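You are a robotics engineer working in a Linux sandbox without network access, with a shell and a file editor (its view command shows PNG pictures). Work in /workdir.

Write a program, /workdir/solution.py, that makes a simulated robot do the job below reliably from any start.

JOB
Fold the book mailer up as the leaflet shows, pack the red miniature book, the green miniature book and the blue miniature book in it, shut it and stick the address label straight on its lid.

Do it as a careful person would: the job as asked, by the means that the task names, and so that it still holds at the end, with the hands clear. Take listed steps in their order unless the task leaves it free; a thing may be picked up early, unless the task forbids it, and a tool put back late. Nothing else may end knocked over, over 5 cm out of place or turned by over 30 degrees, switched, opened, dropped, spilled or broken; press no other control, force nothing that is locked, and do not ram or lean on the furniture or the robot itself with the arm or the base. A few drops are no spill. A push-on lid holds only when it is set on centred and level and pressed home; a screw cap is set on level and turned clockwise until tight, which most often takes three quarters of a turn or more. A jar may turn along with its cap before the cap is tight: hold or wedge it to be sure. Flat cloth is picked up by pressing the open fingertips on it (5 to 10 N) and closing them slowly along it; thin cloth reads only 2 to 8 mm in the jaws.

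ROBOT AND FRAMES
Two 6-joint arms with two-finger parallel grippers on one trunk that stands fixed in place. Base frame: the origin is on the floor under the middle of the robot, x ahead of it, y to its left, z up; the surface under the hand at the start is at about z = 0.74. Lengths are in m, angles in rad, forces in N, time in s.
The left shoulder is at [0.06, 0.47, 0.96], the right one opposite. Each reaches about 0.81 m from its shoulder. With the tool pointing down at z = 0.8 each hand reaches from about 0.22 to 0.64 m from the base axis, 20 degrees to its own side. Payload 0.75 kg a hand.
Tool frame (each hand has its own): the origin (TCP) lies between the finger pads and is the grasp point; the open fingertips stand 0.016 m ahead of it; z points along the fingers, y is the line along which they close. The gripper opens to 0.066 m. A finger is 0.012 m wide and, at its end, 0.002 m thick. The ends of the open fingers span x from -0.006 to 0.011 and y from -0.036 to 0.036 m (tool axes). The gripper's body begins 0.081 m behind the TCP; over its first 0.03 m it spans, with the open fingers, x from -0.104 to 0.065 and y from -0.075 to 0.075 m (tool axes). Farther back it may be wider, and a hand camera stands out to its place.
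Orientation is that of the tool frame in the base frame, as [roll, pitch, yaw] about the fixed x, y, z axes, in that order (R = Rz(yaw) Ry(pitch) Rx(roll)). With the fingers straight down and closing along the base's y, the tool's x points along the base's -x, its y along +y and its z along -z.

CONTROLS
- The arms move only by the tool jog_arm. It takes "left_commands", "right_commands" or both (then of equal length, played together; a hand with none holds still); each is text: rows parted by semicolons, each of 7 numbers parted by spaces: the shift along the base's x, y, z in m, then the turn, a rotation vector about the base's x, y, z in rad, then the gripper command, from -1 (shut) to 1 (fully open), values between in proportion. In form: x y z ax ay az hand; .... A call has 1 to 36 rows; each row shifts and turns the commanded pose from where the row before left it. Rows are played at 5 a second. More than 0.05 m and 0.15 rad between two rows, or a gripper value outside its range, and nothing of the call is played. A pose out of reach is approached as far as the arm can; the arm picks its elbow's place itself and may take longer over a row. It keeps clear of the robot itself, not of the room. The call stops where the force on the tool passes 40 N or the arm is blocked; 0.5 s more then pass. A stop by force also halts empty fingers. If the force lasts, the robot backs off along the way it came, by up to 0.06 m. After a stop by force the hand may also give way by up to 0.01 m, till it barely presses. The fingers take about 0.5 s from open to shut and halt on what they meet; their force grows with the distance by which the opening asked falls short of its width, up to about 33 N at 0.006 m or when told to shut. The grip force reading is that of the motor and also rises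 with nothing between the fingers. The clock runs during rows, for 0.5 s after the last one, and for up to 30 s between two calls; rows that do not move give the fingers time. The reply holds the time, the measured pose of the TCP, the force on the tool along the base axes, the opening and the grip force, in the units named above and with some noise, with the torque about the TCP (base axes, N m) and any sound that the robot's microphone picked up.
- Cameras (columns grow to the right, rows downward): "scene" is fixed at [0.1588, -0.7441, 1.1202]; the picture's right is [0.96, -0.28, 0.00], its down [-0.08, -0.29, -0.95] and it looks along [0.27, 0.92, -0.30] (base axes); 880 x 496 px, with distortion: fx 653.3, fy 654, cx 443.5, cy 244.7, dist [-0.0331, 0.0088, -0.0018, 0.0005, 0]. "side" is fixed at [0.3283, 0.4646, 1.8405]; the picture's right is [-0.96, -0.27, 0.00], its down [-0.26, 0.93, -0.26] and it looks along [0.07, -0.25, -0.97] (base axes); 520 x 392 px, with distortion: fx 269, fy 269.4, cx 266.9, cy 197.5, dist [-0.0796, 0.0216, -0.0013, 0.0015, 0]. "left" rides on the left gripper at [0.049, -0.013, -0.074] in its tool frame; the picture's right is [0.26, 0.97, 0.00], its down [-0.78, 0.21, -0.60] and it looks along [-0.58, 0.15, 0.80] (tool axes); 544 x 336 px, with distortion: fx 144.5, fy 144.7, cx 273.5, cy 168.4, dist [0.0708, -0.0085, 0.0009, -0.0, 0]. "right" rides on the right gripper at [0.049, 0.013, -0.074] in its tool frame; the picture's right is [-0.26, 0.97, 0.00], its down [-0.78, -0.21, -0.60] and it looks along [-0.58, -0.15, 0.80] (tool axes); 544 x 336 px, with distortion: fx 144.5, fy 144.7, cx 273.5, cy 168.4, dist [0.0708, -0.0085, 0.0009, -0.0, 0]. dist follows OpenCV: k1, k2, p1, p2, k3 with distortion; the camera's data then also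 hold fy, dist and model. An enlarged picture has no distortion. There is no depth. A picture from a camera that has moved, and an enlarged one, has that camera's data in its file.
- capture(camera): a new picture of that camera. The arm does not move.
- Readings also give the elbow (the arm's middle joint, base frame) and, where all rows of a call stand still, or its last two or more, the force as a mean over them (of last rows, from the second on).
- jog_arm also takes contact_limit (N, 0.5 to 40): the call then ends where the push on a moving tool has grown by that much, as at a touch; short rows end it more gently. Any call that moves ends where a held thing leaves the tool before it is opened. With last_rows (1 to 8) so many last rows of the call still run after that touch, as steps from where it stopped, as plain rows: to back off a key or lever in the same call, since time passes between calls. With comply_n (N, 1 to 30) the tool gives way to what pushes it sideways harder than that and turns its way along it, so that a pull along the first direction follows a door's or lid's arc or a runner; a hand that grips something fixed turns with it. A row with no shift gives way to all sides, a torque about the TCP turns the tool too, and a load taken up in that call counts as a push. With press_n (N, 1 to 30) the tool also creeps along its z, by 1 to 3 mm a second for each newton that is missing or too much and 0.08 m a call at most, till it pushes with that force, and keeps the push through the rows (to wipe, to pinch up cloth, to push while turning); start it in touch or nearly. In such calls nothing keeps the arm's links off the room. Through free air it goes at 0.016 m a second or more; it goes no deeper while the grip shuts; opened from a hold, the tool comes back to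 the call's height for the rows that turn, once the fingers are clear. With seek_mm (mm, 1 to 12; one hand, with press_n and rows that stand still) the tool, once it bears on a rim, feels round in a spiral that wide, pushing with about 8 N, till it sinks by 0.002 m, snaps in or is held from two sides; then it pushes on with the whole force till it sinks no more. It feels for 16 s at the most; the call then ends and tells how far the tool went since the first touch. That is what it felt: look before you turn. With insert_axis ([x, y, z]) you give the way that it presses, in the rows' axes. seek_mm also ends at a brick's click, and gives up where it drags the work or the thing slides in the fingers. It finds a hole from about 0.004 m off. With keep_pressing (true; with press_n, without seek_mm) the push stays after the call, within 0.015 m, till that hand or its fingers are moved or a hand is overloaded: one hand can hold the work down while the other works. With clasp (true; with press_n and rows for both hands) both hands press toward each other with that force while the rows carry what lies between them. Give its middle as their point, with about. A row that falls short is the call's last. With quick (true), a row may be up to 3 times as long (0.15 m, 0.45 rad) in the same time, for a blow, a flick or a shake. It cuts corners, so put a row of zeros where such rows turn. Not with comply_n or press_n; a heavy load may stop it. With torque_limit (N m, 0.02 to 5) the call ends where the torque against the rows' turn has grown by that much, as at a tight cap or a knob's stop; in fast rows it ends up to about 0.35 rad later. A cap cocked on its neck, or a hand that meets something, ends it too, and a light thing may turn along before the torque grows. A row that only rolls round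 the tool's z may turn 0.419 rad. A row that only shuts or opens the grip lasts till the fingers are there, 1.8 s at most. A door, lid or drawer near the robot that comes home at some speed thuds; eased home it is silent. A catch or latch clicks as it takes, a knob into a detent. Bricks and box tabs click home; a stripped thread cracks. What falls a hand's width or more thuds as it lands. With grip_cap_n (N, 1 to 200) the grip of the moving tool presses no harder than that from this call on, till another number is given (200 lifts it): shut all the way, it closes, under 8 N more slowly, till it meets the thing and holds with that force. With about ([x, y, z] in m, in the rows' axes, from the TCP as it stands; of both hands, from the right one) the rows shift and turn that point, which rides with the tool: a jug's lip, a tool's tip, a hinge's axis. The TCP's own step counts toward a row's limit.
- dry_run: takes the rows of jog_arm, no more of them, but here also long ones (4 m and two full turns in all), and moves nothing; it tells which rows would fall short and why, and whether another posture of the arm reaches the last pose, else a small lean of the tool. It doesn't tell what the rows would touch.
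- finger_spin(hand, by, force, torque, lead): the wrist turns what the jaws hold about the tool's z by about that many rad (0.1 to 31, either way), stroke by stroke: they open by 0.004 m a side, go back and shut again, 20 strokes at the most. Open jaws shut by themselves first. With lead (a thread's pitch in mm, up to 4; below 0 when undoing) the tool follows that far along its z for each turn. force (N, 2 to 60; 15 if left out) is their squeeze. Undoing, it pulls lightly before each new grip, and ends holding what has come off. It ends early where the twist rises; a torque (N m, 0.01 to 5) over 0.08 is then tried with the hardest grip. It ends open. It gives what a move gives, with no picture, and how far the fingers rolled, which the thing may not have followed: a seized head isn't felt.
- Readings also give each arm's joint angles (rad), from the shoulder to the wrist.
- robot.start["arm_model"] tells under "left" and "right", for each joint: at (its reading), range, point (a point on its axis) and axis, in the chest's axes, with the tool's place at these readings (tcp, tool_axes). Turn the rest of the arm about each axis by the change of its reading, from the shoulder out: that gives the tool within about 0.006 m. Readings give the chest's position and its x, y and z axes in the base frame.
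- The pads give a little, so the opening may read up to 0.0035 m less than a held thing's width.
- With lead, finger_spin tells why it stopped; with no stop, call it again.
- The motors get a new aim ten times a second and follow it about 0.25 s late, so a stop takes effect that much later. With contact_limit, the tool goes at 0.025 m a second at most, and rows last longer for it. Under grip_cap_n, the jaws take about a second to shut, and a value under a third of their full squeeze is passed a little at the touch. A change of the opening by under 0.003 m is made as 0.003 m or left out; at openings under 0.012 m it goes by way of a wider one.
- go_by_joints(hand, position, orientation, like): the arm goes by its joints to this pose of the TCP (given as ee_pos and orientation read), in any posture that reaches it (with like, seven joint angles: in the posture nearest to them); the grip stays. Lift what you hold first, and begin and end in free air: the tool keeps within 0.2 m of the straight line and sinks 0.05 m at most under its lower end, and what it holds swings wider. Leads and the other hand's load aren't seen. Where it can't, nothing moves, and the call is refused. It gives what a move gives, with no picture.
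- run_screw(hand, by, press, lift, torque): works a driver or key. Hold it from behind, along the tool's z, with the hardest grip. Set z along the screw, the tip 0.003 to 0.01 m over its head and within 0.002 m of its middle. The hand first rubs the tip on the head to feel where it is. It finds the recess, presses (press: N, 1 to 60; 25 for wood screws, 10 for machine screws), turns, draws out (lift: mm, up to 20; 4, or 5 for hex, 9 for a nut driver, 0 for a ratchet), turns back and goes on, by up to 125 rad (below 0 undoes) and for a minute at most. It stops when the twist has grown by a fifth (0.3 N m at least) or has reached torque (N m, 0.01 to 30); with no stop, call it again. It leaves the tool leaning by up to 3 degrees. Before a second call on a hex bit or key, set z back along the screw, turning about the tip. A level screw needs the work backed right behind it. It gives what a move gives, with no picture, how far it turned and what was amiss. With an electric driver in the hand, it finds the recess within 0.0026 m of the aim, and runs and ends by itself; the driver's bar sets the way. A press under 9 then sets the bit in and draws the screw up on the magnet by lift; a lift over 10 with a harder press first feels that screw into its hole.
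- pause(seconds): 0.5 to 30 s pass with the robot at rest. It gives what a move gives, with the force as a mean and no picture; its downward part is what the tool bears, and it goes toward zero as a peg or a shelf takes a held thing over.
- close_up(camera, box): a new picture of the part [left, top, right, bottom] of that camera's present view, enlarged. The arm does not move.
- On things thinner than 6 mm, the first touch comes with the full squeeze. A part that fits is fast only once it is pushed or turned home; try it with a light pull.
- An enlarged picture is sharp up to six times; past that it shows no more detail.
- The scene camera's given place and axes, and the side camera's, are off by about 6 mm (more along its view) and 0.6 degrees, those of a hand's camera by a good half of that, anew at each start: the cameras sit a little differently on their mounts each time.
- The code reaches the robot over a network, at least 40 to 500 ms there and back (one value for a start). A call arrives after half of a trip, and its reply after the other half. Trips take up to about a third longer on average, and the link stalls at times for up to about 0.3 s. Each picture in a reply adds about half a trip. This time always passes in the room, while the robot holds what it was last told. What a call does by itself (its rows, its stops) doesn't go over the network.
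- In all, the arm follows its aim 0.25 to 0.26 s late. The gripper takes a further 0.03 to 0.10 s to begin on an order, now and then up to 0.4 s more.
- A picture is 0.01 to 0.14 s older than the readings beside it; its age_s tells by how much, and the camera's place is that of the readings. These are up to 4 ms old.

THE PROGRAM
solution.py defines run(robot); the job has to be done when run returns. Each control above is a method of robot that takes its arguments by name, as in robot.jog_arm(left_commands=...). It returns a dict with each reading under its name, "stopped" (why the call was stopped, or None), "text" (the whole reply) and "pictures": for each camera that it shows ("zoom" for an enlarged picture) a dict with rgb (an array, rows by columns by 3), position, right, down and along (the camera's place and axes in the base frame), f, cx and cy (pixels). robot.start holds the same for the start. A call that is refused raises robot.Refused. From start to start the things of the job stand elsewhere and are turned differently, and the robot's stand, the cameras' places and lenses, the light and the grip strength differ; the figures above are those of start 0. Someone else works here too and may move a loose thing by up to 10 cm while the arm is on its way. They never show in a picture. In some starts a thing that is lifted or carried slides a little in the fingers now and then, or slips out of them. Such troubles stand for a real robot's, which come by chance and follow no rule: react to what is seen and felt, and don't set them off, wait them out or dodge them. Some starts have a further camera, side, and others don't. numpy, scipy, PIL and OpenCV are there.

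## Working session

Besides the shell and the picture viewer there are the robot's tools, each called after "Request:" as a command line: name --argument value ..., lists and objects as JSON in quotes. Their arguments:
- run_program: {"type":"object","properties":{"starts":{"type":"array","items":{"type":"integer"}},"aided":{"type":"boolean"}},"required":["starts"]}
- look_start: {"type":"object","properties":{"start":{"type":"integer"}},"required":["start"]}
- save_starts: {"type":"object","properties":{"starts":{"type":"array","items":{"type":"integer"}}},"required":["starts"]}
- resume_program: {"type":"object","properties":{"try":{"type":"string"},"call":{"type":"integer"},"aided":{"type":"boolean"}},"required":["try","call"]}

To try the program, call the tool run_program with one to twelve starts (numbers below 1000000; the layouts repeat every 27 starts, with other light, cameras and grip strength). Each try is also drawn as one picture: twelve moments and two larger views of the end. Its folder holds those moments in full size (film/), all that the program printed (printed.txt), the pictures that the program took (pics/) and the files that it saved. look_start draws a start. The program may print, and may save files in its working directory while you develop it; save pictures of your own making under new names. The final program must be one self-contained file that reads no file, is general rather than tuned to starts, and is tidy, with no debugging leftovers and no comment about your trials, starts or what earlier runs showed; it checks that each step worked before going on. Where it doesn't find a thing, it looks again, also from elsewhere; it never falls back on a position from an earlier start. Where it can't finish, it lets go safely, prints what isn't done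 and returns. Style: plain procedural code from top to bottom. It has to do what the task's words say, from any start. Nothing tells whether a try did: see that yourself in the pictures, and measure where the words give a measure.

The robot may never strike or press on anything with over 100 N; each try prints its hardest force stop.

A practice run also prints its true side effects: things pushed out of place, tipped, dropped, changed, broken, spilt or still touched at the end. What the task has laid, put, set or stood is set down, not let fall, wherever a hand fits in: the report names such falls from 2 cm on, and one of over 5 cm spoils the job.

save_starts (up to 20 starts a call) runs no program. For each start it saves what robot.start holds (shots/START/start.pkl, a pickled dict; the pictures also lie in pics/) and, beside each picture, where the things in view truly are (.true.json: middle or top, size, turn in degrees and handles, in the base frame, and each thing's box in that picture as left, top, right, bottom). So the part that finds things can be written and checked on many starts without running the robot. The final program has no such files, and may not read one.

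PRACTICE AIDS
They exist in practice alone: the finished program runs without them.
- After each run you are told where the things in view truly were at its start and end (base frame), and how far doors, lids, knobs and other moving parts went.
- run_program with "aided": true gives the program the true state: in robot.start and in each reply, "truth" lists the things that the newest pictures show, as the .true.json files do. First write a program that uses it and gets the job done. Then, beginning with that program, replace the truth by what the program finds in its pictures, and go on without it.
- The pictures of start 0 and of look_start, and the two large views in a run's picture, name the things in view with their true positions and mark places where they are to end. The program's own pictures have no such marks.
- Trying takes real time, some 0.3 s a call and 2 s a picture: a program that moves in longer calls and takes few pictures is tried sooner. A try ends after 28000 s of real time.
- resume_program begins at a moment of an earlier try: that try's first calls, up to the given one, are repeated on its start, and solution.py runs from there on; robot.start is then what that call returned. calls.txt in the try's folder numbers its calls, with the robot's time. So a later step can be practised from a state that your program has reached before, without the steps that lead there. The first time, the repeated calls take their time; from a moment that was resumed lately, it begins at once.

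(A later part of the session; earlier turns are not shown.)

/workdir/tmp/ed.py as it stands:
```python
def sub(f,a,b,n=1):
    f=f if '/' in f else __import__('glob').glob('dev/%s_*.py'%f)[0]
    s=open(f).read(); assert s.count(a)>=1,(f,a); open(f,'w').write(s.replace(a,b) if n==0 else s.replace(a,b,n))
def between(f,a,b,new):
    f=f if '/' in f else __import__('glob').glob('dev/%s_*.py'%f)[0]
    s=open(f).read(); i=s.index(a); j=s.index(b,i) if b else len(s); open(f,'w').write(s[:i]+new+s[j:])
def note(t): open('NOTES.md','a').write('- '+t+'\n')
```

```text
fold the left wing in
fold the right wing in
shut the lid
stick the label on
done: the mailer is folded, packed, shut and labelled

start 121: the program ran to its end; ended at 1219 s after 635 calls; force stops 0; side effects: none; picture: runs/114_start121/film.png
truly, at the start (base frame, m): book mailer middle [0.323, 0.078, 0.741], turned -74.0 degrees; miniature book middle [0.571, 0.569, 0.76], turned 129.0 degrees; book mailer inside top [0.327, 0.079, 0.743], turned -74.0 degrees; miniature book middle [0.491, 0.497, 0.76], turned 132.0 degrees; miniature book middle [0.411, 0.425, 0.76], turned 135.0 degrees; address label middle [0.304, -0.296, 0.815], turned -56.0 degrees; book mailer front wall middle [0.243, 0.055, 0.741], turned to 0.0 degrees (shut 90.0, open 0.0); book mailer right front ear middle [0.279, -0.062, 0.741], turned to -0.0 degrees (shut 90.0, open 0.0); book mailer right outer wall middle [0.36, -0.052, 0.741], turned to -0.0 degrees (shut 90.0, open 0.0); book mailer back wall middle [0.403, 0.101, 0.741], turned to -0.0 degrees (shut 90.0, open 0.0); book mailer right wall top middle [0.37, -0.085, 0.741], turned to -0.0 degrees (shut 90.0, open 0.0); book mailer right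 back ear middle [0.435, -0.017, 0.741], turned to 0.0 degrees (shut 90.0, open 0.0); book mailer left front ear middle [0.21, 0.173, 0.741], turned to -0.0 degrees (shut 90.0, open 0.0); book mailer right inner wall middle [0.38, -0.118, 0.741], turned to -0.0 degrees (shut 90.0, open 0.0); book mailer left outer wall middle [0.285, 0.208, 0.741], turned to -0.0 degrees (shut 90.0, open 0.0); book mailer left back ear middle [0.367, 0.218, 0.741], turned to 0.0 degrees (shut 90.0, open 0.0)
truly, at the end (base frame, m): book mailer middle [0.362, 0.099, 0.741], turned -91.0 degrees; miniature book middle [0.365, 0.04, 0.751], turned 90.0 degrees; book mailer inside top [0.366, 0.099, 0.743], turned -91.0 degrees; miniature book middle [0.371, 0.153, 0.751], turned -95.0 degrees; miniature book middle [0.365, 0.098, 0.751], turned -93.0 degrees; address label middle [0.36, 0.09, 0.804], turned -91.0 degrees; book mailer right wall top middle [0.361, -0.001, 0.805], turned to 89.8 degrees (shut 90.0, open 0.0); book mailer left wall top middle [0.363, 0.199, 0.805], turned to 86.9 degrees (shut 90.0, open 0.0); book mailer right outer wall middle [0.361, -0.005, 0.773], turned to 89.6 degrees (shut 90.0, open 0.0); book mailer right lid wing middle [0.362, 0.007, 0.779], turned to 89.2 degrees (shut 90.0, open 0.0); book mailer right front ear middle [0.332, -0.001, 0.772], turned to 89.4 degrees (shut 90.0, open 0.0); book mailer right inner wall middle [0.361, 0.002, 0.774], turned to 89.5 degrees (shut 90.0, open 0.0); book mailer left outer wall middle [0.363, 0.202, 0.773], turned to 89.6 degrees (shut 90.0, open 0.0); book mailer left lid wing middle [0.364, 0.191, 0.779], turned to 89.1 degrees (shut 90.0, open 0.0); book mailer left front ear middle [0.334, 0.199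, 0.772], turned to 89.4 degrees (shut 90.0, open 0.0); book mailer left inner wall middle [0.363, 0.195, 0.774], turned to 92.4 degrees (shut 90.0, open 0.0)
truly, parts that move: book mailer front wall turns from 90 (shut) to 0 (open) degrees: 0 at the start, 0 to 159.4 on the way, 89.2 at the end; book mailer right front ear turns from 90 (shut) to 0 (open) degrees: -0 at the start, -72.1 to 172 on the way, 89.4 at the end; book mailer right outer wall turns from 90 (shut) to 0 (open) degrees: -0 at the start, -0.1 to 90.5 on the way, 89.6 at the end; book mailer back wall turns from 90 (shut) to 0 (open) degrees: -0 at the start, -0 to 92.5 on the way, 91.2 at the end; book mailer right wall top turns from 90 (shut) to 0 (open) degrees: -0 at the start, -0.4 to 98.9 on the way, 89.8 at the end; book mailer right back ear turns from 90 (shut) to 0 (open) degrees: 0 at the start, -57 to 172 on the way, 89.6 at the end; book mailer left front ear turns from 90 (shut) to 0 (open) degrees: -0 at the start, -72.1 to 172 on the way, 89.4 at the end; book mailer right inner wall turns from 90 (shut) to 0 (open) degrees: -0 at the start, -0 to 111.3 on the way, 89.5 at the end
raise the back wall
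raise the front wall
fold the left back ear in
fold the left front ear in
raise the left wall
roll the left wall in
bend the right wing back
fold the right back ear in
fold the right front ear in
raise the right wall
roll the right wall in
pack the red book
pack the green book
pack the blue book
fold the left wing in
fold the right wing in
shut the lid
stick the label on
done: the mailer is folded, packed, shut and labelled

start 123: the program ran to its end; ended at 1145 s after 686 calls; force stops 0; side effects: none; picture: runs/114_start123/film.png
truly, at the start (base frame, m): book mailer middle [0.338, 0.037, 0.741], turned -91.0 degrees; miniature book middle [0.585, 0.341, 0.76], turned 4.0 degrees; book mailer inside top [0.342, 0.037, 0.743], turned -91.0 degrees; miniature book middle [0.572, 0.448, 0.76], turned 7.0 degrees; miniature book middle [0.559, 0.555, 0.76], turned 10.0 degrees; address label middle [0.358, -0.263, 0.815], turned -94.0 degrees; book mailer front wall middle [0.256, 0.037, 0.741], turned to 0.0 degrees (shut 90.0, open 0.0); book mailer right front ear middle [0.256, -0.085, 0.741], turned to -0.0 degrees (shut 90.0, open 0.0); book mailer right outer wall middle [0.337, -0.098, 0.741], turned to -0.0 degrees (shut 90.0, open 0.0); book mailer back wall middle [0.422, 0.036, 0.741], turned to -0.0 degrees (shut 90.0, open 0.0); book mailer left front ear middle [0.258, 0.16, 0.741], turned to -0.0 degrees (shut 90.0, open 0.0); book mailer right wall top middle [0.337, -0.133, 0.741], turned to -0.0 degrees (shut 90.0, open 0.0); book mailer left outer wall middle [0.34, 0.172, 0.741], turned to -0.0 degrees (shut 90.0, open 0.0); book mailer right back ear middle [0.419, -0.087, 0.741], turned to 0.0 degrees (shut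 90.0, open 0.0); book mailer right inner wall middle [0.336, -0.167, 0.741], turned to -0.0 degrees (shut 90.0, open 0.0); book mailer left back ear middle [0.421, 0.158, 0.741], turned to 0.0 degrees (shut 90.0, open 0.0)
truly, at the end (base frame, m): book mailer middle [0.367, 0.097, 0.741], turned -92.0 degrees; miniature book middle [0.364, 0.038, 0.751], turned -91.0 degrees; miniature book middle [0.375, 0.152, 0.751], turned -93.0 degrees; miniature book middle [0.364, 0.096, 0.751], turned -91.0 degrees; address label middle [0.364, 0.089, 0.804], turned -92.0 degrees; book mailer right wall top middle [0.364, -0.004, 0.805], turned to 85.0 degrees (shut 90.0, open 0.0); book mailer left wall top middle [0.371, 0.197, 0.805], turned to 86.7 degrees (shut 90.0, open 0.0); book mailer right outer wall middle [0.364, -0.007, 0.773], turned to 89.6 degrees (shut 90.0, open 0.0); book mailer right lid wing middle [0.365, 0.004, 0.779], turned to 89.2 degrees (shut 90.0, open 0.0); book mailer right front ear middle [0.334, -0.002, 0.772], turned to 89.4 degrees (shut 90.0, open 0.0); book mailer right inner wall middle [0.364, 0.0, 0.774], turned to 94.4 degrees (shut 90.0, open 0.0); book mailer left outer wall middle [0.371, 0.2, 0.773], turned to 89.6 degrees (shut 90.0, open 0.0); book mailer left lid wing middle [0.372, 0.189, 0.779], turned to 89.1 degrees (shut 90.0, open 0.0); book mailer left inner wall middle [0.37, 0.193, 0.774], turned to 92.6 degrees (shut 90.0, open 0.0); book mailer right back ear middle [0.392, -0.004, 0.771], turned to 89.5 degrees (shut 90.0, open 0.0); book mailer left back ear middle [0.399, 0.196, 0.771], turned to 89.5 degrees (shut 90.0, open 0.0)
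truly, parts that move: book mailer front wall turns from 90 (shut) to 0 (open) degrees: 0 at the start, 0 to 159.9 on the way, 89.2 at the end; book mailer right front ear turns from 90 (shut) to 0 (open) degrees: -0 at the start, -73.6 to 172 on the way, 89.4 at the end; book mailer right outer wall turns from 90 (shut) to 0 (open) degrees: -0 at the start, -0.1 to 90.5 on the way, 89.6 at the end; book mailer back wall turns from 90 (shut) to 0 (open) degrees: -0 at the start, -0 to 144.7 on the way, 91.2 at the end; book mailer left front ear turns from 90 (shut) to 0 (open) degrees: -0 at the start, -73.6 to 172 on the way, 89.4 at the end; book mailer right wall top turns from 90 (shut) to 0 (open) degrees: -0 at the start, -0.4 to 99 on the way, 85 at the end; book mailer left outer wall turns from 90 (shut) to 0 (open) degrees: -0 at the start, -0 to 90.5 on the way, 89.6 at the end; book mailer right back ear turns from 90 (shut) to 0 (open) degrees: 0 at the start, -52.2 to 172 on the way, 89.5 at the end
raise the back wall
raise the front wall
crease the back wall
fold the left back ear in
fold the left front ear in
raise the left wall
roll the left wall in
bend the right wing back
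fold the right back ear in
fold the right front ear in
raise the right wall
roll the right wall in
pack the red book
pack the green book
pack the blue book
fold the left wing in
fold the right wing in
shut the lid
stick the label on
done: the mailer is folded, packed, shut and labelled

start 125: the program ran to its end; ended at 1129 s after 705 calls; force stops 0; side effects: none; picture: runs/114_start125/film.png
truly, at the start (base frame, m): book mailer middle [0.374, 0.081, 0.741], turned -115.0 degrees; miniature book middle [0.492, 0.409, 0.76], turned -76.0 degrees; book mailer inside top [0.378, 0.079, 0.743], turned -115.0 degrees; miniature book middle [0.595, 0.441, 0.76], turned -73.0 degrees; miniature book middle [0.699, 0.472, 0.76], turned -70.0 degrees; address label middle [0.364, -0.325, 0.815], turned -111.0 degrees; book mailer right outer wall middle [0.317, -0.042, 0.741], turned to -0.0 degrees (shut 90.0, open 0.0); book mailer right back ear middle [0.397, -0.065, 0.741], turned to 0.0 degrees (shut 90.0, open 0.0); book mailer right wall top middle [0.303, -0.074, 0.741], turned to -0.0 degrees (shut 90.0, open 0.0); book mailer right inner wall middle [0.289, -0.104, 0.741], turned to -0.0 degrees (shut 90.0, open 0.0); book mailer right front ear middle [0.249, 0.004, 0.741], turned to -0.0 degrees (shut 90.0, open 0.0); book mailer back wall middle [0.45, 0.046, 0.741], turned to -0.0 degrees (shut 90.0, open 0.0); book mailer right lid wing middle [0.475, -0.093, 0.741], turned to 0.0 degrees (shut 90.0, open 0.0); book mailer front wall middle [0.299, 0.115, 0.741], turned to 0.0 degrees (shut 90.0, open 0.0); book mailer left inner wall middle [0.459, 0.266, 0.741], turned to -0.0 degrees (shut 90.0, open 0.0); book mailer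 lid middle [0.523, 0.012, 0.741], turned to -0.0 degrees (shut 90.0, open 0.0)
truly, at the end (base frame, m): book mailer middle [0.387, 0.085, 0.741], turned -92.0 degrees; miniature book middle [0.39, 0.027, 0.751], turned 89.0 degrees; book mailer inside top [0.391, 0.085, 0.743], turned -92.0 degrees; miniature book middle [0.39, 0.147, 0.751], turned -92.0 degrees; miniature book middle [0.385, 0.087, 0.751], turned -91.0 degrees; address label middle [0.385, 0.081, 0.804], turned -91.0 degrees; book mailer right wall top middle [0.385, -0.015, 0.804], turned to 94.7 degrees (shut 90.0, open 0.0); book mailer left wall top middle [0.39, 0.186, 0.805], turned to 80.5 degrees (shut 90.0, open 0.0); book mailer right outer wall middle [0.384, -0.018, 0.773], turned to 89.6 degrees (shut 90.0, open 0.0); book mailer right front ear middle [0.355, -0.014, 0.772], turned to 89.7 degrees (shut 90.0, open 0.0); book mailer right lid wing middle [0.386, -0.007, 0.779], turned to 89.8 degrees (shut 90.0, open 0.0); book mailer left outer wall middle [0.39, 0.189, 0.773], turned to 89.6 degrees (shut 90.0, open 0.0); book mailer right inner wall middle [0.385, -0.011, 0.773], turned to 84.6 degrees (shut 90.0, open 0.0); book mailer left lid wing middle [0.392, 0.178, 0.779], turned to 89.1 degrees (shut 90.0, open 0.0); book mailer left inner wall middle [0.39, 0.182, 0.775], turned to 98.8 degrees (shut 90.0, open 0.0); book mailer left front ear middle [0.361, 0.186, 0.772], turned to 89.5 degrees (shut 90.0, open 0.0)
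truly, parts that move: book mailer right outer wall turns from 90 (shut) to 0 (open) degrees: -0 at the start, -0 to 90.4 on the way, 89.6 at the end; book mailer right back ear turns from 90 (shut) to 0 (open) degrees: 0 at the start, -32.6 to 172 on the way, 89.9 at the end; book mailer right wall top turns from 90 (shut) to 0 (open) degrees: -0 at the start, -0 to 99 on the way, 94.7 at the end; book mailer right inner wall turns from 90 (shut) to 0 (open) degrees: -0 at the start, -0.2 to 110.9 on the way, 84.6 at the end; book mailer right front ear turns from 90 (shut) to 0 (open) degrees: -0 at the start, -76.4 to 172 on the way, 89.7 at the end; book mailer back wall turns from 90 (shut) to 0 (open) degrees: -0 at the start, -0 to 149.4 on the way, 91.2 at the end; book mailer right lid wing turns from 90 (shut) to 0 (open) degrees: 0 at the start, -40.3 to 172 on the way, 89.8 at the end; book mailer front wall turns from 90 (shut) to 0 (open) degrees: 0 at the start, 0 to 160.7 on the way, 89.2 at the end
raise the back wall
raise the front wall
bend the left wing back
fold the left back ear in
fold the left front ear in
raise the left wall
roll the left wall in
roll the left wall in
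fold the right back ear in
fold the right front ear in
raise the right wall
roll the right wall in
pack the red book
pack the green book
pack the blue book
fold the left wing in
fold the right wing in
shut the lid
stick the label on
done: the mailer is folded, packed, shut and labelled

start 129: the program ran to its end; ended at 312 s after 180 calls; force stops 0; side effects: none; picture: runs/114_start129/film.png
truly, at the start (base frame, m): book mailer middle [0.383, 0.097, 0.741], turned -60.0 degrees; miniature book middle [0.587, 0.496, 0.76], turned 125.0 degrees; book mailer inside top [0.386, 0.099, 0.743], turned -60.0 degrees; miniature book middle [0.501, 0.431, 0.76], turned 128.0 degrees; miniature book middle [0.416, 0.365, 0.76], turned 131.0 degrees; address label middle [0.379, -0.344, 0.815], turned -55.0 degrees; book mailer front wall middle [0.311, 0.056, 0.741], turned to 0.0 degrees (shut 90.0, open 0.0); book mailer right front ear middle [0.374, -0.05, 0.741], turned to -0.0 degrees (shut 90.0, open 0.0); book mailer left front ear middle [0.251, 0.162, 0.741], turned to -0.0 degrees (shut 90.0, open 0.0); book mailer right outer wall middle [0.45, -0.02, 0.741], turned to -0.0 degrees (shut 90.0, open 0.0); book board middle [0.501, 0.431, 0.746], turned 128.0 degrees; book mailer right wall top middle [0.468, -0.05, 0.741], turned to -0.0 degrees (shut 90.0, open 0.0); book mailer left outer wall middle [0.315, 0.214, 0.741], turned to -0.0 degrees (shut 90.0, open 0.0); book mailer back wall middle [0.455, 0.139, 0.741], turned to -0.0 degrees (shut 90.0, open 0.0); book mailer left lid wing middle [0.467, 0.279, 0.741], turned to 0.0 degrees (shut 90.0, open 0.0); book mailer right inner wall middle [0.485, -0.079, 0.741],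 turned to -0.0 degrees (shut 90.0, open 0.0)
truly, at the end (base frame, m): book mailer middle [0.345, 0.065, 0.742], turned -89.0 degrees; miniature book middle [0.587, 0.496, 0.76], turned 125.0 degrees; book mailer inside top [0.349, 0.065, 0.743], turned -89.0 degrees; miniature book middle [0.501, 0.431, 0.76], turned 128.0 degrees; miniature book middle [0.416, 0.365, 0.76], turned 131.0 degrees; address label middle [0.379, -0.344, 0.815], turned -55.0 degrees; book mailer left inner wall middle [0.341, 0.268, 0.742], turned to -0.0 degrees (shut 90.0, open 0.0); book mailer right inner wall middle [0.348, -0.139, 0.742], turned to -0.0 degrees (shut 90.0, open 0.0); book mailer right wall top middle [0.348, -0.105, 0.742], turned to 0.1 degrees (shut 90.0, open 0.0); book mailer left wall top middle [0.342, 0.234, 0.742], turned to 0.0 degrees (shut 90.0, open 0.0); book mailer right outer wall middle [0.347, -0.07, 0.742], turned to 0.0 degrees (shut 90.0, open 0.0); book mailer left outer wall middle [0.342, 0.2, 0.742], turned to 0.0 degrees (shut 90.0, open 0.0); book mailer right back ear middle [0.424, -0.057, 0.758], turned to 0.1 degrees (shut 90.0, open 0.0); book mailer left back ear middle [0.419, 0.188, 0.758], turned to 0.0 degrees (shut 90.0, open 0.0); book mailer right front ear middle [0.265, -0.059, 0.742], turned to 0.0 degrees (shut 90.0, open 0.0); book mailer left front ear middle [0.261, 0.186, 0.742], turned to 0.0 degrees (shut 90.0, open 0.0)
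truly, parts that move: book mailer front wall turns from 90 (shut) to 0 (open) degrees: 0 at the start, 0 to 0 on the way, 0 at the end; book mailer right front ear turns from 90 (shut) to 0 (open) degrees: -0 at the start, -0 to -0 on the way, 0 at the end; book mailer left front ear turns from 90 (shut) to 0 (open) degrees: -0 at the start, -0 to -0 on the way, 0 at the end; book mailer right outer wall turns from 90 (shut) to 0 (open) degrees: -0 at the start, -0 to -0 on the way, 0 at the end; book mailer right wall top turns from 90 (shut) to 0 (open) degrees: -0 at the start, -0 to 0.1 on the way, 0.1 at the end; book mailer left outer wall turns from 90 (shut) to 0 (open) degrees: -0 at the start, -0 to -0 on the way, 0 at the end; book mailer back wall turns from 90 (shut) to 0 (open) degrees: -0 at the start, -0 to 44.4 on the way, 33.1 at the end; book mailer left lid wing turns from 90 (shut) to 0 (open) degrees: 0 at the start, 0 to 23.8 on the way, 9 at the end
raise the back wall
raise the front wall
trying to raise the front wall: the mailer does not look as expected
raise the front wall
trying to raise the front wall: the mailer does not look as expected
raise the front wall
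trying to raise the front wall: the mailer does not look as expected
raise the front wall
trying to raise the front wall: the mailer does not look as expected
raise the front wall
trying to raise the front wall: the mailer does not look as expected
giving up: could not raise the front wall
not done: fold the mailer up, pack the red book, pack the green book, pack the blue book, shut the lid, stick the label on

start 132: the program ran to its end; ended at 1144 s after 652 calls; force stops 0; side effects: none; picture: runs/114_start132/film.png
truly, at the start (base frame, m): book mailer middle [0.313, 0.04, 0.741], turned -83.0 degrees; miniature book middle [0.442, 0.308, 0.76], turned -1.0 degrees; book mailer inside top [0.317, 0.04, 0.743], turned -83.0 degrees; miniature book middle [0.439, 0.416, 0.76], turned 2.0 degrees; miniature book middle [0.436, 0.524, 0.76], turned 5.0 degrees; address label middle [0.351, -0.313, 0.815], turned -109.0 degrees; book mailer back wall middle [0.395, 0.05, 0.741], turned to -0.0 degrees (shut 90.0, open 0.0); book mailer right back ear middle [0.409, -0.071, 0.741], turned to 0.0 degrees (shut 90.0, open 0.0); book mailer right outer wall middle [0.33, -0.094, 0.741], turned to -0.0 degrees (shut 90.0, open 0.0); book board middle [0.439, 0.416, 0.746], turned 2.0 degrees; book mailer right wall top middle [0.334, -0.129, 0.741], turned to -0.0 degrees (shut 90.0, open 0.0); book mailer front wall middle [0.231, 0.03, 0.741], turned to 0.0 degrees (shut 90.0, open 0.0); book mailer right front ear middle [0.247, -0.092, 0.741], turned to -0.0 degrees (shut 90.0, open 0.0); book mailer lid middle [0.476, 0.061, 0.741], turned to -0.0 degrees (shut 90.0, open 0.0); book mailer right lid wing middle [0.49, -0.054, 0.741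], turned to 0.0 degrees (shut 90.0, open 0.0); book mailer right inner wall middle [0.338, -0.162, 0.741], turned to -0.0 degrees (shut 90.0, open 0.0)
truly, at the end (base frame, m): book mailer middle [0.372, 0.072, 0.741], turned -98.0 degrees; miniature book middle [0.371, 0.014, 0.751], turned 84.0 degrees; book mailer inside top [0.376, 0.072, 0.743], turned -98.0 degrees; miniature book middle [0.371, 0.074, 0.751], turned -99.0 degrees; address label middle [0.367, 0.066, 0.804], turned -99.0 degrees; book mailer right wall top middle [0.357, -0.027, 0.804], turned to 94.6 degrees (shut 90.0, open 0.0); book mailer left wall top middle [0.386, 0.172, 0.805], turned to 89.8 degrees (shut 90.0, open 0.0); book mailer right outer wall middle [0.357, -0.03, 0.773], turned to 89.6 degrees (shut 90.0, open 0.0); book mailer right lid wing middle [0.36, -0.019, 0.779], turned to 89.1 degrees (shut 90.0, open 0.0); book mailer right front ear middle [0.328, -0.023, 0.772], turned to 89.5 degrees (shut 90.0, open 0.0); book mailer left outer wall middle [0.386, 0.175, 0.773], turned to 89.6 degrees (shut 90.0, open 0.0); book mailer right inner wall middle [0.358, -0.023, 0.773], turned to 84.7 degrees (shut 90.0, open 0.0); book mailer left lid wing middle [0.386, 0.164, 0.779], turned to 89.1 degrees (shut 90.0, open 0.0); book mailer left front ear middle [0.357, 0.176, 0.772], turned to 89.5 degrees (shut 90.0, open 0.0); book mailer left inner wall middle [0.385, 0.168, 0.774], turned to 89.6 degrees (shut 90.0, open 0.0); book mailer right back ear middle [0.385, -0.031, 0.771], turned to 89.5 degrees (shut 90.0, open 0.0)
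truly, parts that move: book mailer back wall turns from 90 (shut) to 0 (open) degrees: -0 at the start, -0 to 91.2 on the way, 91.2 at the end; book mailer right back ear turns from 90 (shut) to 0 (open) degrees: 0 at the start, -58.3 to 172 on the way, 89.5 at the end; book mailer right outer wall turns from 90 (shut) to 0 (open) degrees: -0 at the start, -0 to 90.5 on the way, 89.6 at the end; book mailer right wall top turns from 90 (shut) to 0 (open) degrees: -0 at the start, -0 to 99 on the way, 94.6 at the end; book mailer front wall turns from 90 (shut) to 0 (open) degrees: 0 at the start, 0 to 159.9 on the way, 89.2 at the end; book mailer right front ear turns from 90 (shut) to 0 (open) degrees: -0 at the start, -73.7 to 172 on the way, 89.5 at the end; book mailer lid turns from 90 (shut) to 0 (open) degrees: -0 at the start, -12.4 to 91.5 on the way, 91.5 at the end; book mailer right lid wing turns from 90 (shut) to 0 (open) degrees: 0 at the start, -41.5 to 172 on the way, 89.1 at the end
raise the back wall
raise the front wall
bend the left wing back
fold the left back ear in
fold the left front ear in
raise the left wall
roll the left wall in
fold the right back ear in
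fold the right front ear in
raise the right wall
roll the right wall in
pack the red book
trying to pack the red book: the book is not in the hand
pack the red book
pack the green book
pack the blue book
fold the left wing in
fold the right wing in
fold the right wing in
shut the lid
stick the label on
done: the mailer is folded, packed, shut and labelled

start 133: the program ran to its end; ended at 1189 s after 659 calls; force stops 0; side effects: none; picture: runs/114_start133/film.png
truly, at the start (base frame, m): book mailer middle [0.283, 0.057, 0.741], turned -111.0 degrees; miniature book middle [0.376, 0.473, 0.76], turned -98.0 degrees; book mailer inside top [0.287, 0.055, 0.743], turned -111.0 degrees; miniature book middle [0.484, 0.463, 0.76], turned -95.0 degrees; miniature book middle [0.591, 0.453, 0.76], turned -92.0 degrees; address label middle [0.312, -0.28, 0.815], turned -116.0 degrees; book mailer back wall middle [0.36, 0.027, 0.741], turned to -0.0 degrees (shut 90.0, open 0.0); book mailer right outer wall middle [0.234, -0.069, 0.741], turned to -0.0 degrees (shut 90.0, open 0.0); book mailer right back ear middle [0.314, -0.087, 0.741], turned to 0.0 degrees (shut 90.0, open 0.0); book mailer right wall top middle [0.221, -0.101, 0.741], turned to -0.0 degrees (shut 90.0, open 0.0); book mailer front wall middle [0.206, 0.087, 0.741], turned to 0.0 degrees (shut 90.0, open 0.0); book mailer right front ear middle [0.162, -0.028, 0.741], turned to -0.0 degrees (shut 90.0, open 0.0); book mailer right inner wall middle [0.209, -0.133, 0.741], turned to -0.0 degrees (shut 90.0, open 0.0); book mailer lid middle [0.436, -0.003, 0.741], turned to -0.0 degrees (shut 90.0, open 0.0); book mailer right lid wing middle [0.394, -0.11, 0.741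], turned to 0.0 degrees (shut 90.0, open 0.0); book mailer left back ear middle [0.403, 0.141, 0.741], turned to 0.0 degrees (shut 90.0, open 0.0)
truly, at the end (base frame, m): book mailer middle [0.386, 0.085, 0.741], turned -89.0 degrees; miniature book middle [0.388, 0.027, 0.751], turned 91.0 degrees; book mailer inside top [0.39, 0.085, 0.743], turned -89.0 degrees; miniature book middle [0.393, 0.137, 0.751], turned 89.0 degrees; miniature book middle [0.389, 0.082, 0.751], turned 89.0 degrees; address label middle [0.382, 0.079, 0.804], turned -90.0 degrees; book mailer right wall top middle [0.388, -0.015, 0.805], turned to 89.6 degrees (shut 90.0, open 0.0); book mailer left wall top middle [0.384, 0.185, 0.804], turned to 93.9 degrees (shut 90.0, open 0.0); book mailer right outer wall middle [0.388, -0.018, 0.773], turned to 89.6 degrees (shut 90.0, open 0.0); book mailer right lid wing middle [0.389, -0.007, 0.779], turned to 89.1 degrees (shut 90.0, open 0.0); book mailer right inner wall middle [0.388, -0.011, 0.774], turned to 89.8 degrees (shut 90.0, open 0.0); book mailer left outer wall middle [0.384, 0.189, 0.773], turned to 89.6 degrees (shut 90.0, open 0.0); book mailer left lid wing middle [0.386, 0.177, 0.779], turned to 89.8 degrees (shut 90.0, open 0.0); book mailer left front ear middle [0.355, 0.185, 0.772], turned to 89.7 degrees (shut 90.0, open 0.0); book mailer left inner wall middle [0.384, 0.181, 0.773], turned to 85.4 degrees (shut 90.0, open 0.0); book mailer right back ear middle [0.416, -0.014, 0.771], turned to 89.9 degrees (shut 90.0, open 0.0)
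truly, parts that move: book mailer back wall turns from 90 (shut) to 0 (open) degrees: -0 at the start, -0 to 92.3 on the way, 91.2 at the end; book mailer right outer wall turns from 90 (shut) to 0 (open) degrees: -0 at the start, -0.5 to 90.5 on the way, 89.6 at the end; book mailer right back ear turns from 90 (shut) to 0 (open) degrees: 0 at the start, -51.4 to 172 on the way, 89.9 at the end; book mailer right wall top turns from 90 (shut) to 0 (open) degrees: -0 at the start, -0.4 to 98.9 on the way, 89.6 at the end; book mailer front wall turns from 90 (shut) to 0 (open) degrees: 0 at the start, 0 to 159.8 on the way, 89.2 at the end; book mailer right front ear turns from 90 (shut) to 0 (open) degrees: -0 at the start, -73.4 to 172 on the way, 89.4 at the end; book mailer right inner wall turns from 90 (shut) to 0 (open) degrees: -0 at the start, -0 to 111.2 on the way, 89.8 at the end; book mailer lid turns from 90 (shut) to 0 (open) degrees: -0 at the start, -15.8 to 91.5 on the way, 91.5 at the end
raise the back wall
raise the front wall
fold the left back ear in
fold the left front ear in
raise the left wall
roll the left wall in
bend the right wing back
fold the right back ear in
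fold the right front ear in
raise the right wall
roll the right wall in
pack the red book
pack the green book
pack the blue book
trying to pack the blue book: the book is not in the hand
pack the blue book
fold the left wing in
fold the right wing in
shut the lid
stick the label on
done: the mailer is folded, packed, shut and labelled

start 134: the program ran to its end; ended at 1058 s after 638 calls; force stops 0; side effects: none; picture: runs/114_start134/film.png
truly, at the start (base frame, m): book mailer middle [0.292, 0.034, 0.741], turned -121.0 degrees; miniature book middle [0.391, 0.351, 0.76], turned -32.0 degrees; book mailer inside top [0.296, 0.032, 0.743], turned -121.0 degrees; miniature book middle [0.442, 0.446, 0.76], turned -29.0 degrees; miniature book middle [0.494, 0.541, 0.76], turned -26.0 degrees; address label middle [0.349, -0.331, 0.815], turned -111.0 degrees; book mailer back wall middle [0.364, -0.008, 0.741], turned to -0.0 degrees (shut 90.0, open 0.0); book mailer right outer wall middle [0.223, -0.081, 0.741], turned to -0.0 degrees (shut 90.0, open 0.0); book mailer right back ear middle [0.3, -0.113, 0.741], turned to 0.0 degrees (shut 90.0, open 0.0); book mailer front wall middle [0.221, 0.077, 0.741], turned to 0.0 degrees (shut 90.0, open 0.0); book mailer right wall top middle [0.205, -0.111, 0.741], turned to -0.0 degrees (shut 90.0, open 0.0); book mailer right front ear middle [0.16, -0.029, 0.741], turned to -0.0 degrees (shut 90.0, open 0.0); book mailer lid middle [0.434, -0.05, 0.741], turned to -0.0 degrees (shut 90.0, open 0.0); book mailer right lid wing middle [0.375, -0.149, 0.741], turned to 0.0 degrees (shut 90.0, open 0.0); book mailer right inner wall middle [0.188, -0.141, 0.741], turned to -0.0 degrees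 (shut 90.0, open 0.0); book board middle [0.442, 0.446, 0.746], turned -29.0 degrees
truly, at the end (base frame, m): book mailer middle [0.397, 0.078, 0.741], turned -89.0 degrees; miniature book middle [0.399, 0.019, 0.751], turned 92.0 degrees; book mailer inside top [0.401, 0.078, 0.743], turned -89.0 degrees; miniature book middle [0.401, 0.134, 0.751], turned 92.0 degrees; miniature book middle [0.399, 0.075, 0.751], turned -88.0 degrees; address label middle [0.394, 0.069, 0.804], turned -89.0 degrees; book mailer left wall top middle [0.395, 0.178, 0.804], turned to 94.5 degrees (shut 90.0, open 0.0); book mailer right wall top middle [0.398, -0.022, 0.804], turned to 94.7 degrees (shut 90.0, open 0.0); book mailer right outer wall middle [0.398, -0.025, 0.773], turned to 89.6 degrees (shut 90.0, open 0.0); book mailer left outer wall middle [0.395, 0.182, 0.773], turned to 89.6 degrees (shut 90.0, open 0.0); book mailer right lid wing middle [0.4, -0.014, 0.779], turned to 89.1 degrees (shut 90.0, open 0.0); book mailer left lid wing middle [0.397, 0.17, 0.779], turned to 89.4 degrees (shut 90.0, open 0.0); book mailer right front ear middle [0.369, -0.022, 0.772], turned to 89.5 degrees (shut 90.0, open 0.0); book mailer left front ear middle [0.366, 0.178, 0.772], turned to 89.4 degrees (shut 90.0, open 0.0); book mailer right inner wall middle [0.398, -0.018, 0.773], turned to 84.6 degrees (shut 90.0, open 0.0); book mailer left inner wall middle [0.395, 0.175, 0.773], turned to 84.8 degrees (shut 90.0, open 0.0)
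truly, parts that move: book mailer back wall turns from 90 (shut) to 0 (open) degrees: -0 at the start, -0 to 91.2 on the way, 91.2 at the end; book mailer right outer wall turns from 90 (shut) to 0 (open) degrees: -0 at the start, -0.3 to 90.5 on the way, 89.6 at the end; book mailer right back ear turns from 90 (shut) to 0 (open) degrees: 0 at the start, -56.1 to 172 on the way, 89.5 at the end; book mailer front wall turns from 90 (shut) to 0 (open) degrees: 0 at the start, 0 to 160.9 on the way, 89.2 at the end; book mailer right wall top turns from 90 (shut) to 0 (open) degrees: -0 at the start, -0 to 98.8 on the way, 94.7 at the end; book mailer right front ear turns from 90 (shut) to 0 (open) degrees: -0 at the start, -77.1 to 172 on the way, 89.5 at the end; book mailer lid turns from 90 (shut) to 0 (open) degrees: -0 at the start, -11.8 to 91.5 on the way, 91.5 at the end; book mailer right lid wing turns from 90 (shut) to 0 (open) degrees: 0 at the start, -41.9 to 172 on the way, 89.1 at the end
raise the back wall
raise the front wall
bend the left wing back
fold the left back ear in
fold the left front ear in
raise the left wall
roll the left wall in
fold the right back ear in
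fold the right front ear in
raise the right wall
roll the right wall in
pack the red book
pack the green book
pack the blue book
fold the left wing in
fold the right wing in
shut the lid
stick the label on
done: the mailer is folded, packed, shut and labelled
```

```bash
cd /workdir && cp solution.py old/solution_run114.py && rm -rf old/dev114 && cp -r dev old/dev114 && python3 - <<'E'
exec(open('tmp/ed.py').read())
note('run114 (tidy, UNAIDED 112,113,115,117,119,121,123,125,129,132,133,134): 11/12 (saved old/solution_run114.py); 129 gave up: raise_front "does not look as expected" x5. stops 113 1x40, 115 2x40; slips 132, 133')
E
ls runs/114_start129/pics | grep -v json | tr '\n' ' '; cat dev/g_find.py
```

```text
000_left.png 000_right.png 000_scene.png 000_side.png 003_scene.png 004_right.png 005_left.png 006_side.png 010_left.png 011_right.png 015_left.png 016_right.png 020_left.png 021_right.png 025_left.png 026_right.png 030_left.png 032_right.png 034_right.png 037_left.png 039_left.png 047_left.png 048_right.png 055_left.png 056_right.png 064_left.png 065_right.png 071_left.png 072_right.png 080_left.png 081_right.png 086_left.png 087_right.png 093_left.png 094_right.png 105_left.png 106_right.png 117_zoom.png 118_zoom.png 125_left.png 126_right.png 137_zoom.png 138_zoom.png 145_left.png 146_right.png 156_zoom.png 157_zoom.png 164_left.png 165_right.png 175_zoom.png 176_zoom.png 183_left.png 184_right.png 194_zoom.png 195_zoom.png 202_left.png 203_right.png 213_zoom.png 214_zoom.png 

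# ---------------------------------------------------------------- finding the mailer, however it is folded

NAMES = list(PANELS)
FOLD_RANGE = {'base': (0, 60), 'back': (0, 100), 'front': (0, 100), 'lid': (-20, 93), 'wing': (-24, 113), 'outer': (0, 92)}
TUCK_REST = 55
FOLD_SPREAD = 1.2
VIEW_SPREAD = np.r_[[0.5 * MM] * 3, np.radians([0.14] * 3)]


def distance(a, b):
    """How far the mailer's parts travel between two places."""
    return np.linalg.norm((a - b)[..., :2], axis=-1) + 0.13 * np.abs((a - b)[..., 2])


def make_view(pic, doubt=1):
    """A picture made ready for fitting the mailer to it."""
    mark_card(pic)
    height, width = pic['card'].shape
    p, R = camera_pose(pic)
    xy = np.stack(np.meshgrid(np.arange(3, width, 7), np.arange(3, height, 7)), -1).reshape(-1, 2)
    depth = arm_depth(pic)
    grain = 2 * MM * pic['f'] / max(np.linalg.norm(box_frame()[0] - p), 0.2)
    slopes = [cv2.Sobel(image, cv2.CV_32F, *order) / 8 for image in (pic['light'] / 0.05, pic['card'] / 0.3) for order in ((1, 0), (0, 1))]
    tensor = [cv2.GaussianBlur(slopes[a] * slopes[b] + slopes[a + 2] * slopes[b + 2], (0, 0), max(grain, 1.2)) for a, b in ((0, 0), (0, 1), (1, 1))]
    return dict(pic=pic, p=p, R=R, doubt=doubt, depth=depth, grain=max(grain, 1.5), tensor=tensor, rays=rays(pic, xy),
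                card=pic['card'][xy[:, 1], xy[:, 0]], arms=depth[xy[:, 1], xy[:, 0]])


def placed_frames(place, folds):
    """The panels' rotations and shifts in the base frame."""
    o, B = box_frame(place)
    R, t = map(np.array, zip(*panel_frames(folds).values()))
    return B @ R, t @ B.T + o


def cast(frames, origin, directions):
    """For each ray, the distance to the first panel that it meets (9 for none), and that panel."""
    R, t = frames
    start, d = np.einsum('kji,kj->ki', R, origin - t), directions @ R
    reach = -start[:, None, 2] / (d[..., 2] + 1e-12)
    cells = np.clip((start[:, None, :2] + reach[..., None] * d[..., :2]) / MM + 300.5, 0, 600).astype(int)
    reach = np.where((CHART[cells[..., 1], cells[..., 0]] == np.arange(len(R))[:, None]) & (reach > 0), reach, 9)
    return reach.min(0), reach.argmin(0)


def seen_edges(view, frames):
    """The panels' edges that the camera would see: points, panels, pixels, normals, and which lie against the room."""
    pic, p, R = view['pic'], view['p'], view['R']
    axes = frames[0][EDGE_PANEL]
    points, out = (axes @ EDGE[..., None])[..., 0] + frames[1][EDGE_PANEL], (axes @ EDGE_OUT[..., None])[..., 0]
    distance = np.linalg.norm(points - p, axis=1)
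    ray, face = (points - p) / distance[:, None], axes[..., 2]
    aside = unit(cross(cross(out, face), ray))
    aside *= np.sign((aside * out).sum(1))[:, None]
    x = pixels(pic, ray @ R)
    keep = np.flatnonzero((np.abs((ray * face).sum(1)) > 0.12) & (ray @ R[:, 2] > 0.4) & (distance > 0.03)
                          & (sample(view['depth'], x) > distance))
    points, ray, aside, face, distance = points[keep], ray[keep], aside[keep], face[keep], distance[keep]
    inside = cast(frames, p, unit(points - MM * aside - p))[0]
    outside, beyond = cast(frames, p, unit(points + 3.5 * MM * aside - p))
    outline = outside == 9
    apart = (outside > distance + 8 * MM) & (EDGE_BEYOND[keep] < 0) & (beyond != EDGE_PANEL[keep])
    seen = (inside > distance - 7 * MM) & (outline | apart)
    points = points + outline[:, None] * HALF * face * np.sign((face * aside).sum(1))[:, None]
    c = (points[seen] - p) @ R
    x = pixels(pic, c)
    across = unit(pixels(pic, c + cross(aside, ray)[seen] @ R * MM) - x + 1e-9)[:, ::-1] * [-1, 1]
    across *= np.sign(((pixels(pic, c + aside[seen] @ R * MM) - x) * across).sum(1))[:, None]
    return points[seen], EDGE_PANEL[keep][seen], x, across, outline[seen]


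def likeness(views, place, folds, edges=True):
    """How well the mailer so placed and folded covers card and no table, with its edges on those of the pictures."""
    frames, score = placed_frames(place, folds), 0.0
    for view in views:
        covered = cast(frames, view['p'], view['rays'] @ view['R'].T)[0] < view['arms']
        card = view['card'][covered]
        score += np.minimum(card, 0.6 * card).sum() * 49 / (2 * view['grain']) ** 2
        if edges:
            _, _, x, across, _ = seen_edges(view, frames)
            a, b, c = [sample(image, x, np.nan) for image in view['tensor']]
            strength = a * across[:, 0] ** 2 + 2 * b * across[:, 0] * across[:, 1] + c * across[:, 1] ** 2
            score += np.nansum(2 * strength / (strength + a + c - strength + 0.5) - 0.8)
    return score


def shift_search(views, place, folds, steps):
    """Shift and turn the mailer while that makes it match the pictures better; place and score."""
    best = likeness(views, place, folds, False)
    for step in steps:
        moves = [sign * step * MM * np.array(way) for way in ((1, 0, 0), (0, 1, 0), (0, 0, 8)) for sign in (1, -1)]
        for _ in range(8):
            scores = [likeness(views, place + m, folds, False) for m in moves]
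            if max(scores) <= best + 1:
                break
            best, place = max(scores), place + moves[np.argmax(scores)]
    return place, best


def fold_range(name):
    return FOLD_RANGE.get(name.split()[-1], (-48, 113 if name in S['swept'] else 10))


def fold_search(views, place, folds, name):
    """The folds with one crease set to the angle that matches the pictures best; a slight doubt keeps what was expected."""
    angles = np.arange(*fold_range(name), 4.0)
    tries = [{name: angle} for angle in angles]
    if name == 'lid' and 'tuck' in S['swept']:
        tries = [{name: angle, 'tuck': TUCK_REST} for angle in angles] + [{name: angle, 'tuck': 176 - angle} for angle in angles[angles > 58]]
    if name.endswith('outer'):
        top, inner = name.replace('outer', 'top'), name.replace('outer', 'inner')
        tries += [{name: a, top: b, inner: c} for a, b, c in [(0, 0, 0), (90, 90, 90)] + [
            (a, b, c) for a in range(25, 90, 8) for b, c in ((10, 0), (30, 0), (45, 10), (40, 25), (50, 45))]]

    def merit(trial):
        change = sum(abs(angle - folds.get(crease, 0.0)) for crease, angle in trial.items())
        return likeness(views, place, {**folds, **trial}) - min(12, change / 3)

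    return {**folds, **max([{name: folds.get(name, 0.0)}] + tries, key=merit)}


def edge_fit(views, place, folds, loose, spans, within=20 * MM):
    """Draw the mailer's edges onto those of the pictures: place, folds, and how much of its outline was found there."""
    spread = np.r_[within, within, 8 * within, [np.radians(15 if name in loose else 0.01 if name == 'base' else FOLD_SPREAD) for name in NAMES],
                   np.concatenate([VIEW_SPREAD * view['doubt'] for view in views])]
    start = np.r_[place, np.radians([folds.get(name, 0.0) for name in NAMES]), np.zeros(6 * len(views))]
    x, count = start.copy(), 3 + len(NAMES)
    for span in spans:
        frames = placed_frames(x[:3], dict(zip(NAMES, np.degrees(x[3:count]))))
        hinges = (frames[0] @ np.array([panel['axis'] for panel in PANELS.values()])[..., None])[..., 0]
        pivots = (frames[0] @ np.array([panel['pivot'] for panel in PANELS.values()])[..., None])[..., 0] + frames[1]
        parts = []
        for k, view in enumerate(views):
            own = slice(count + 6 * k, count + 6 * k + 6)
            pic, p, R = view['pic'], view['p'] + x[own][:3], turn(x[own][3:]) @ view['R']
            points, panels, xy, across, outline = seen_edges({**view, 'p': p, 'R': R}, frames)
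            reach = int(np.ceil(span * view['grain'] / 2))
            light = edge_profile(pic['light'], xy, across, reach + 0.5)
            card = edge_profile(pic['card'], xy, across, reach + 3)
            step = np.nan_to_num(np.abs(light[:, 2:] - light[:, :-2]) * 100 * (np.minimum(card[:, 12:], card[:, :-12]) > -0.3))
            near = np.exp(-0.5 * np.linspace(-1, 1, step.shape[1]) ** 2)
            miss, strength = strongest(np.where(outline[:, None], outline_drop(pic, xy, across, reach), step) * near, reach)
            told = outline & (np.abs(card[:, [2 * reach, 2 * reach + 12]]).min(1) > 0.3)
            slope = np.stack([((pixels(pic, (points + e - p) @ R) - xy) * across).sum(1) / 1e-5 for e in np.eye(3) * 1e-5], 1)
            J = np.zeros((len(points), len(x)))
            J[:, :2], J[:, 2] = slope[:, :2], cross(points - [*x[:2], 0], slope)[:, 2]
            J[:, 3:count] = (cross(points[:, None] - pivots, slope[:, None]) * hinges).sum(2) * CARRIES[:, panels].T
            J[:, own] = -np.c_[slope, cross(points - p, slope)]
            scale = np.maximum(np.linalg.norm(slope, axis=1) * MM, 0.7)
            parts.append((J / scale[:, None], miss / scale, (strength > 2) * np.where(outline, 0.5, 0.15), told))
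        J, miss, weight, told = map(np.concatenate, zip(*parts))
        step = np.zeros(len(x))
        for part in (1, 0.7, 0.5, 0.4, 0.3):
            w = weight / (1 + ((miss - J @ step) / max(span * part, 1.5)) ** 2) ** 2
            step = np.linalg.solve((J.T * w) @ J + np.diag(spread ** -2), (J.T * w) @ miss - (x - start) / spread ** 2)
        x += step
    found = int((told & (w > 0.12)).sum())
    folds = dict(zip(NAMES, np.degrees(x[3:count])))
    return x[:3], {**folds, **{name: np.clip(folds[name], *fold_range(name)) for name in loose}}, found, found / max(told.sum(), 1)


def fit_mailer(views, place, folds, loose):
    """Place and folds that match the pictures, starting from a guess; also how many outline points agree, and their share."""
    place = shift_search(views, place, folds, (12, 6, 3))[0]
    if loose:
        place = edge_fit(views, place, folds, (), (10, 6, 4))[0]
    for _ in range(2):
        before = folds
        for name in loose:
            folds = fold_search(views, place, folds, name)
        if all(abs(folds[name] - before.get(name, 0)) < 10 for name in loose):
            break
        place = edge_fit(views, shift_search(views, place, folds, (6, 3))[0], folds, (), (8, 5))[0]
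    return edge_fit(views, place, folds, loose, (10, 7, 5, 4, 3))


def fit_in_place(views, place, folds, loose):
    """The fit for a mailer that has stayed where it was."""
    for name in loose:
        folds = fold_search(views, place, folds, name)
    return edge_fit(views, place, folds, loose, (10, 7, 5, 4, 3), 2 * MM)


def search_mailer(views, place, folds, loose):
    """The best fit from guesses all round a place."""
    steps = np.arange(-0.125, 0.13, 0.025)
    guesses = place + np.stack(np.meshgrid(steps, steps, np.radians([-22, 0, 22])), -1).reshape(-1, 3)
    best = np.argsort([-likeness(views, guess, folds, False) for guess in guesses])[:3]
    return max((fit_mailer(views, guess, folds, loose) for guess in guesses[best]), key=lambda fit: likeness(views, *fit[:2]))


def agrees(fit, share):
    return fit[2] >= 15 and fit[3] >= share


def best_fit(views, place, folds, loose, untouched, held):
    """The mailer's fit; one that the robot has not moved is taken to be in place unless it fits clearly better elsewhere."""
    staying = fit_in_place(views, place, folds, loose) if untouched else None
    if untouched and held:
        return staying
    fit = fit_mailer(views, place, folds, loose)
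    if not (agrees(fit, 0.45) and fit[2] >= 30 or held):
        fit = max(fit, search_mailer(views, place, folds, loose), key=lambda fit: likeness(views, *fit[:2]))
    return staying if untouched and (distance(place, fit[0]) < 8 * MM or fit[2] * fit[3] < 1.3 * staying[2] * staying[3]) else fit
```

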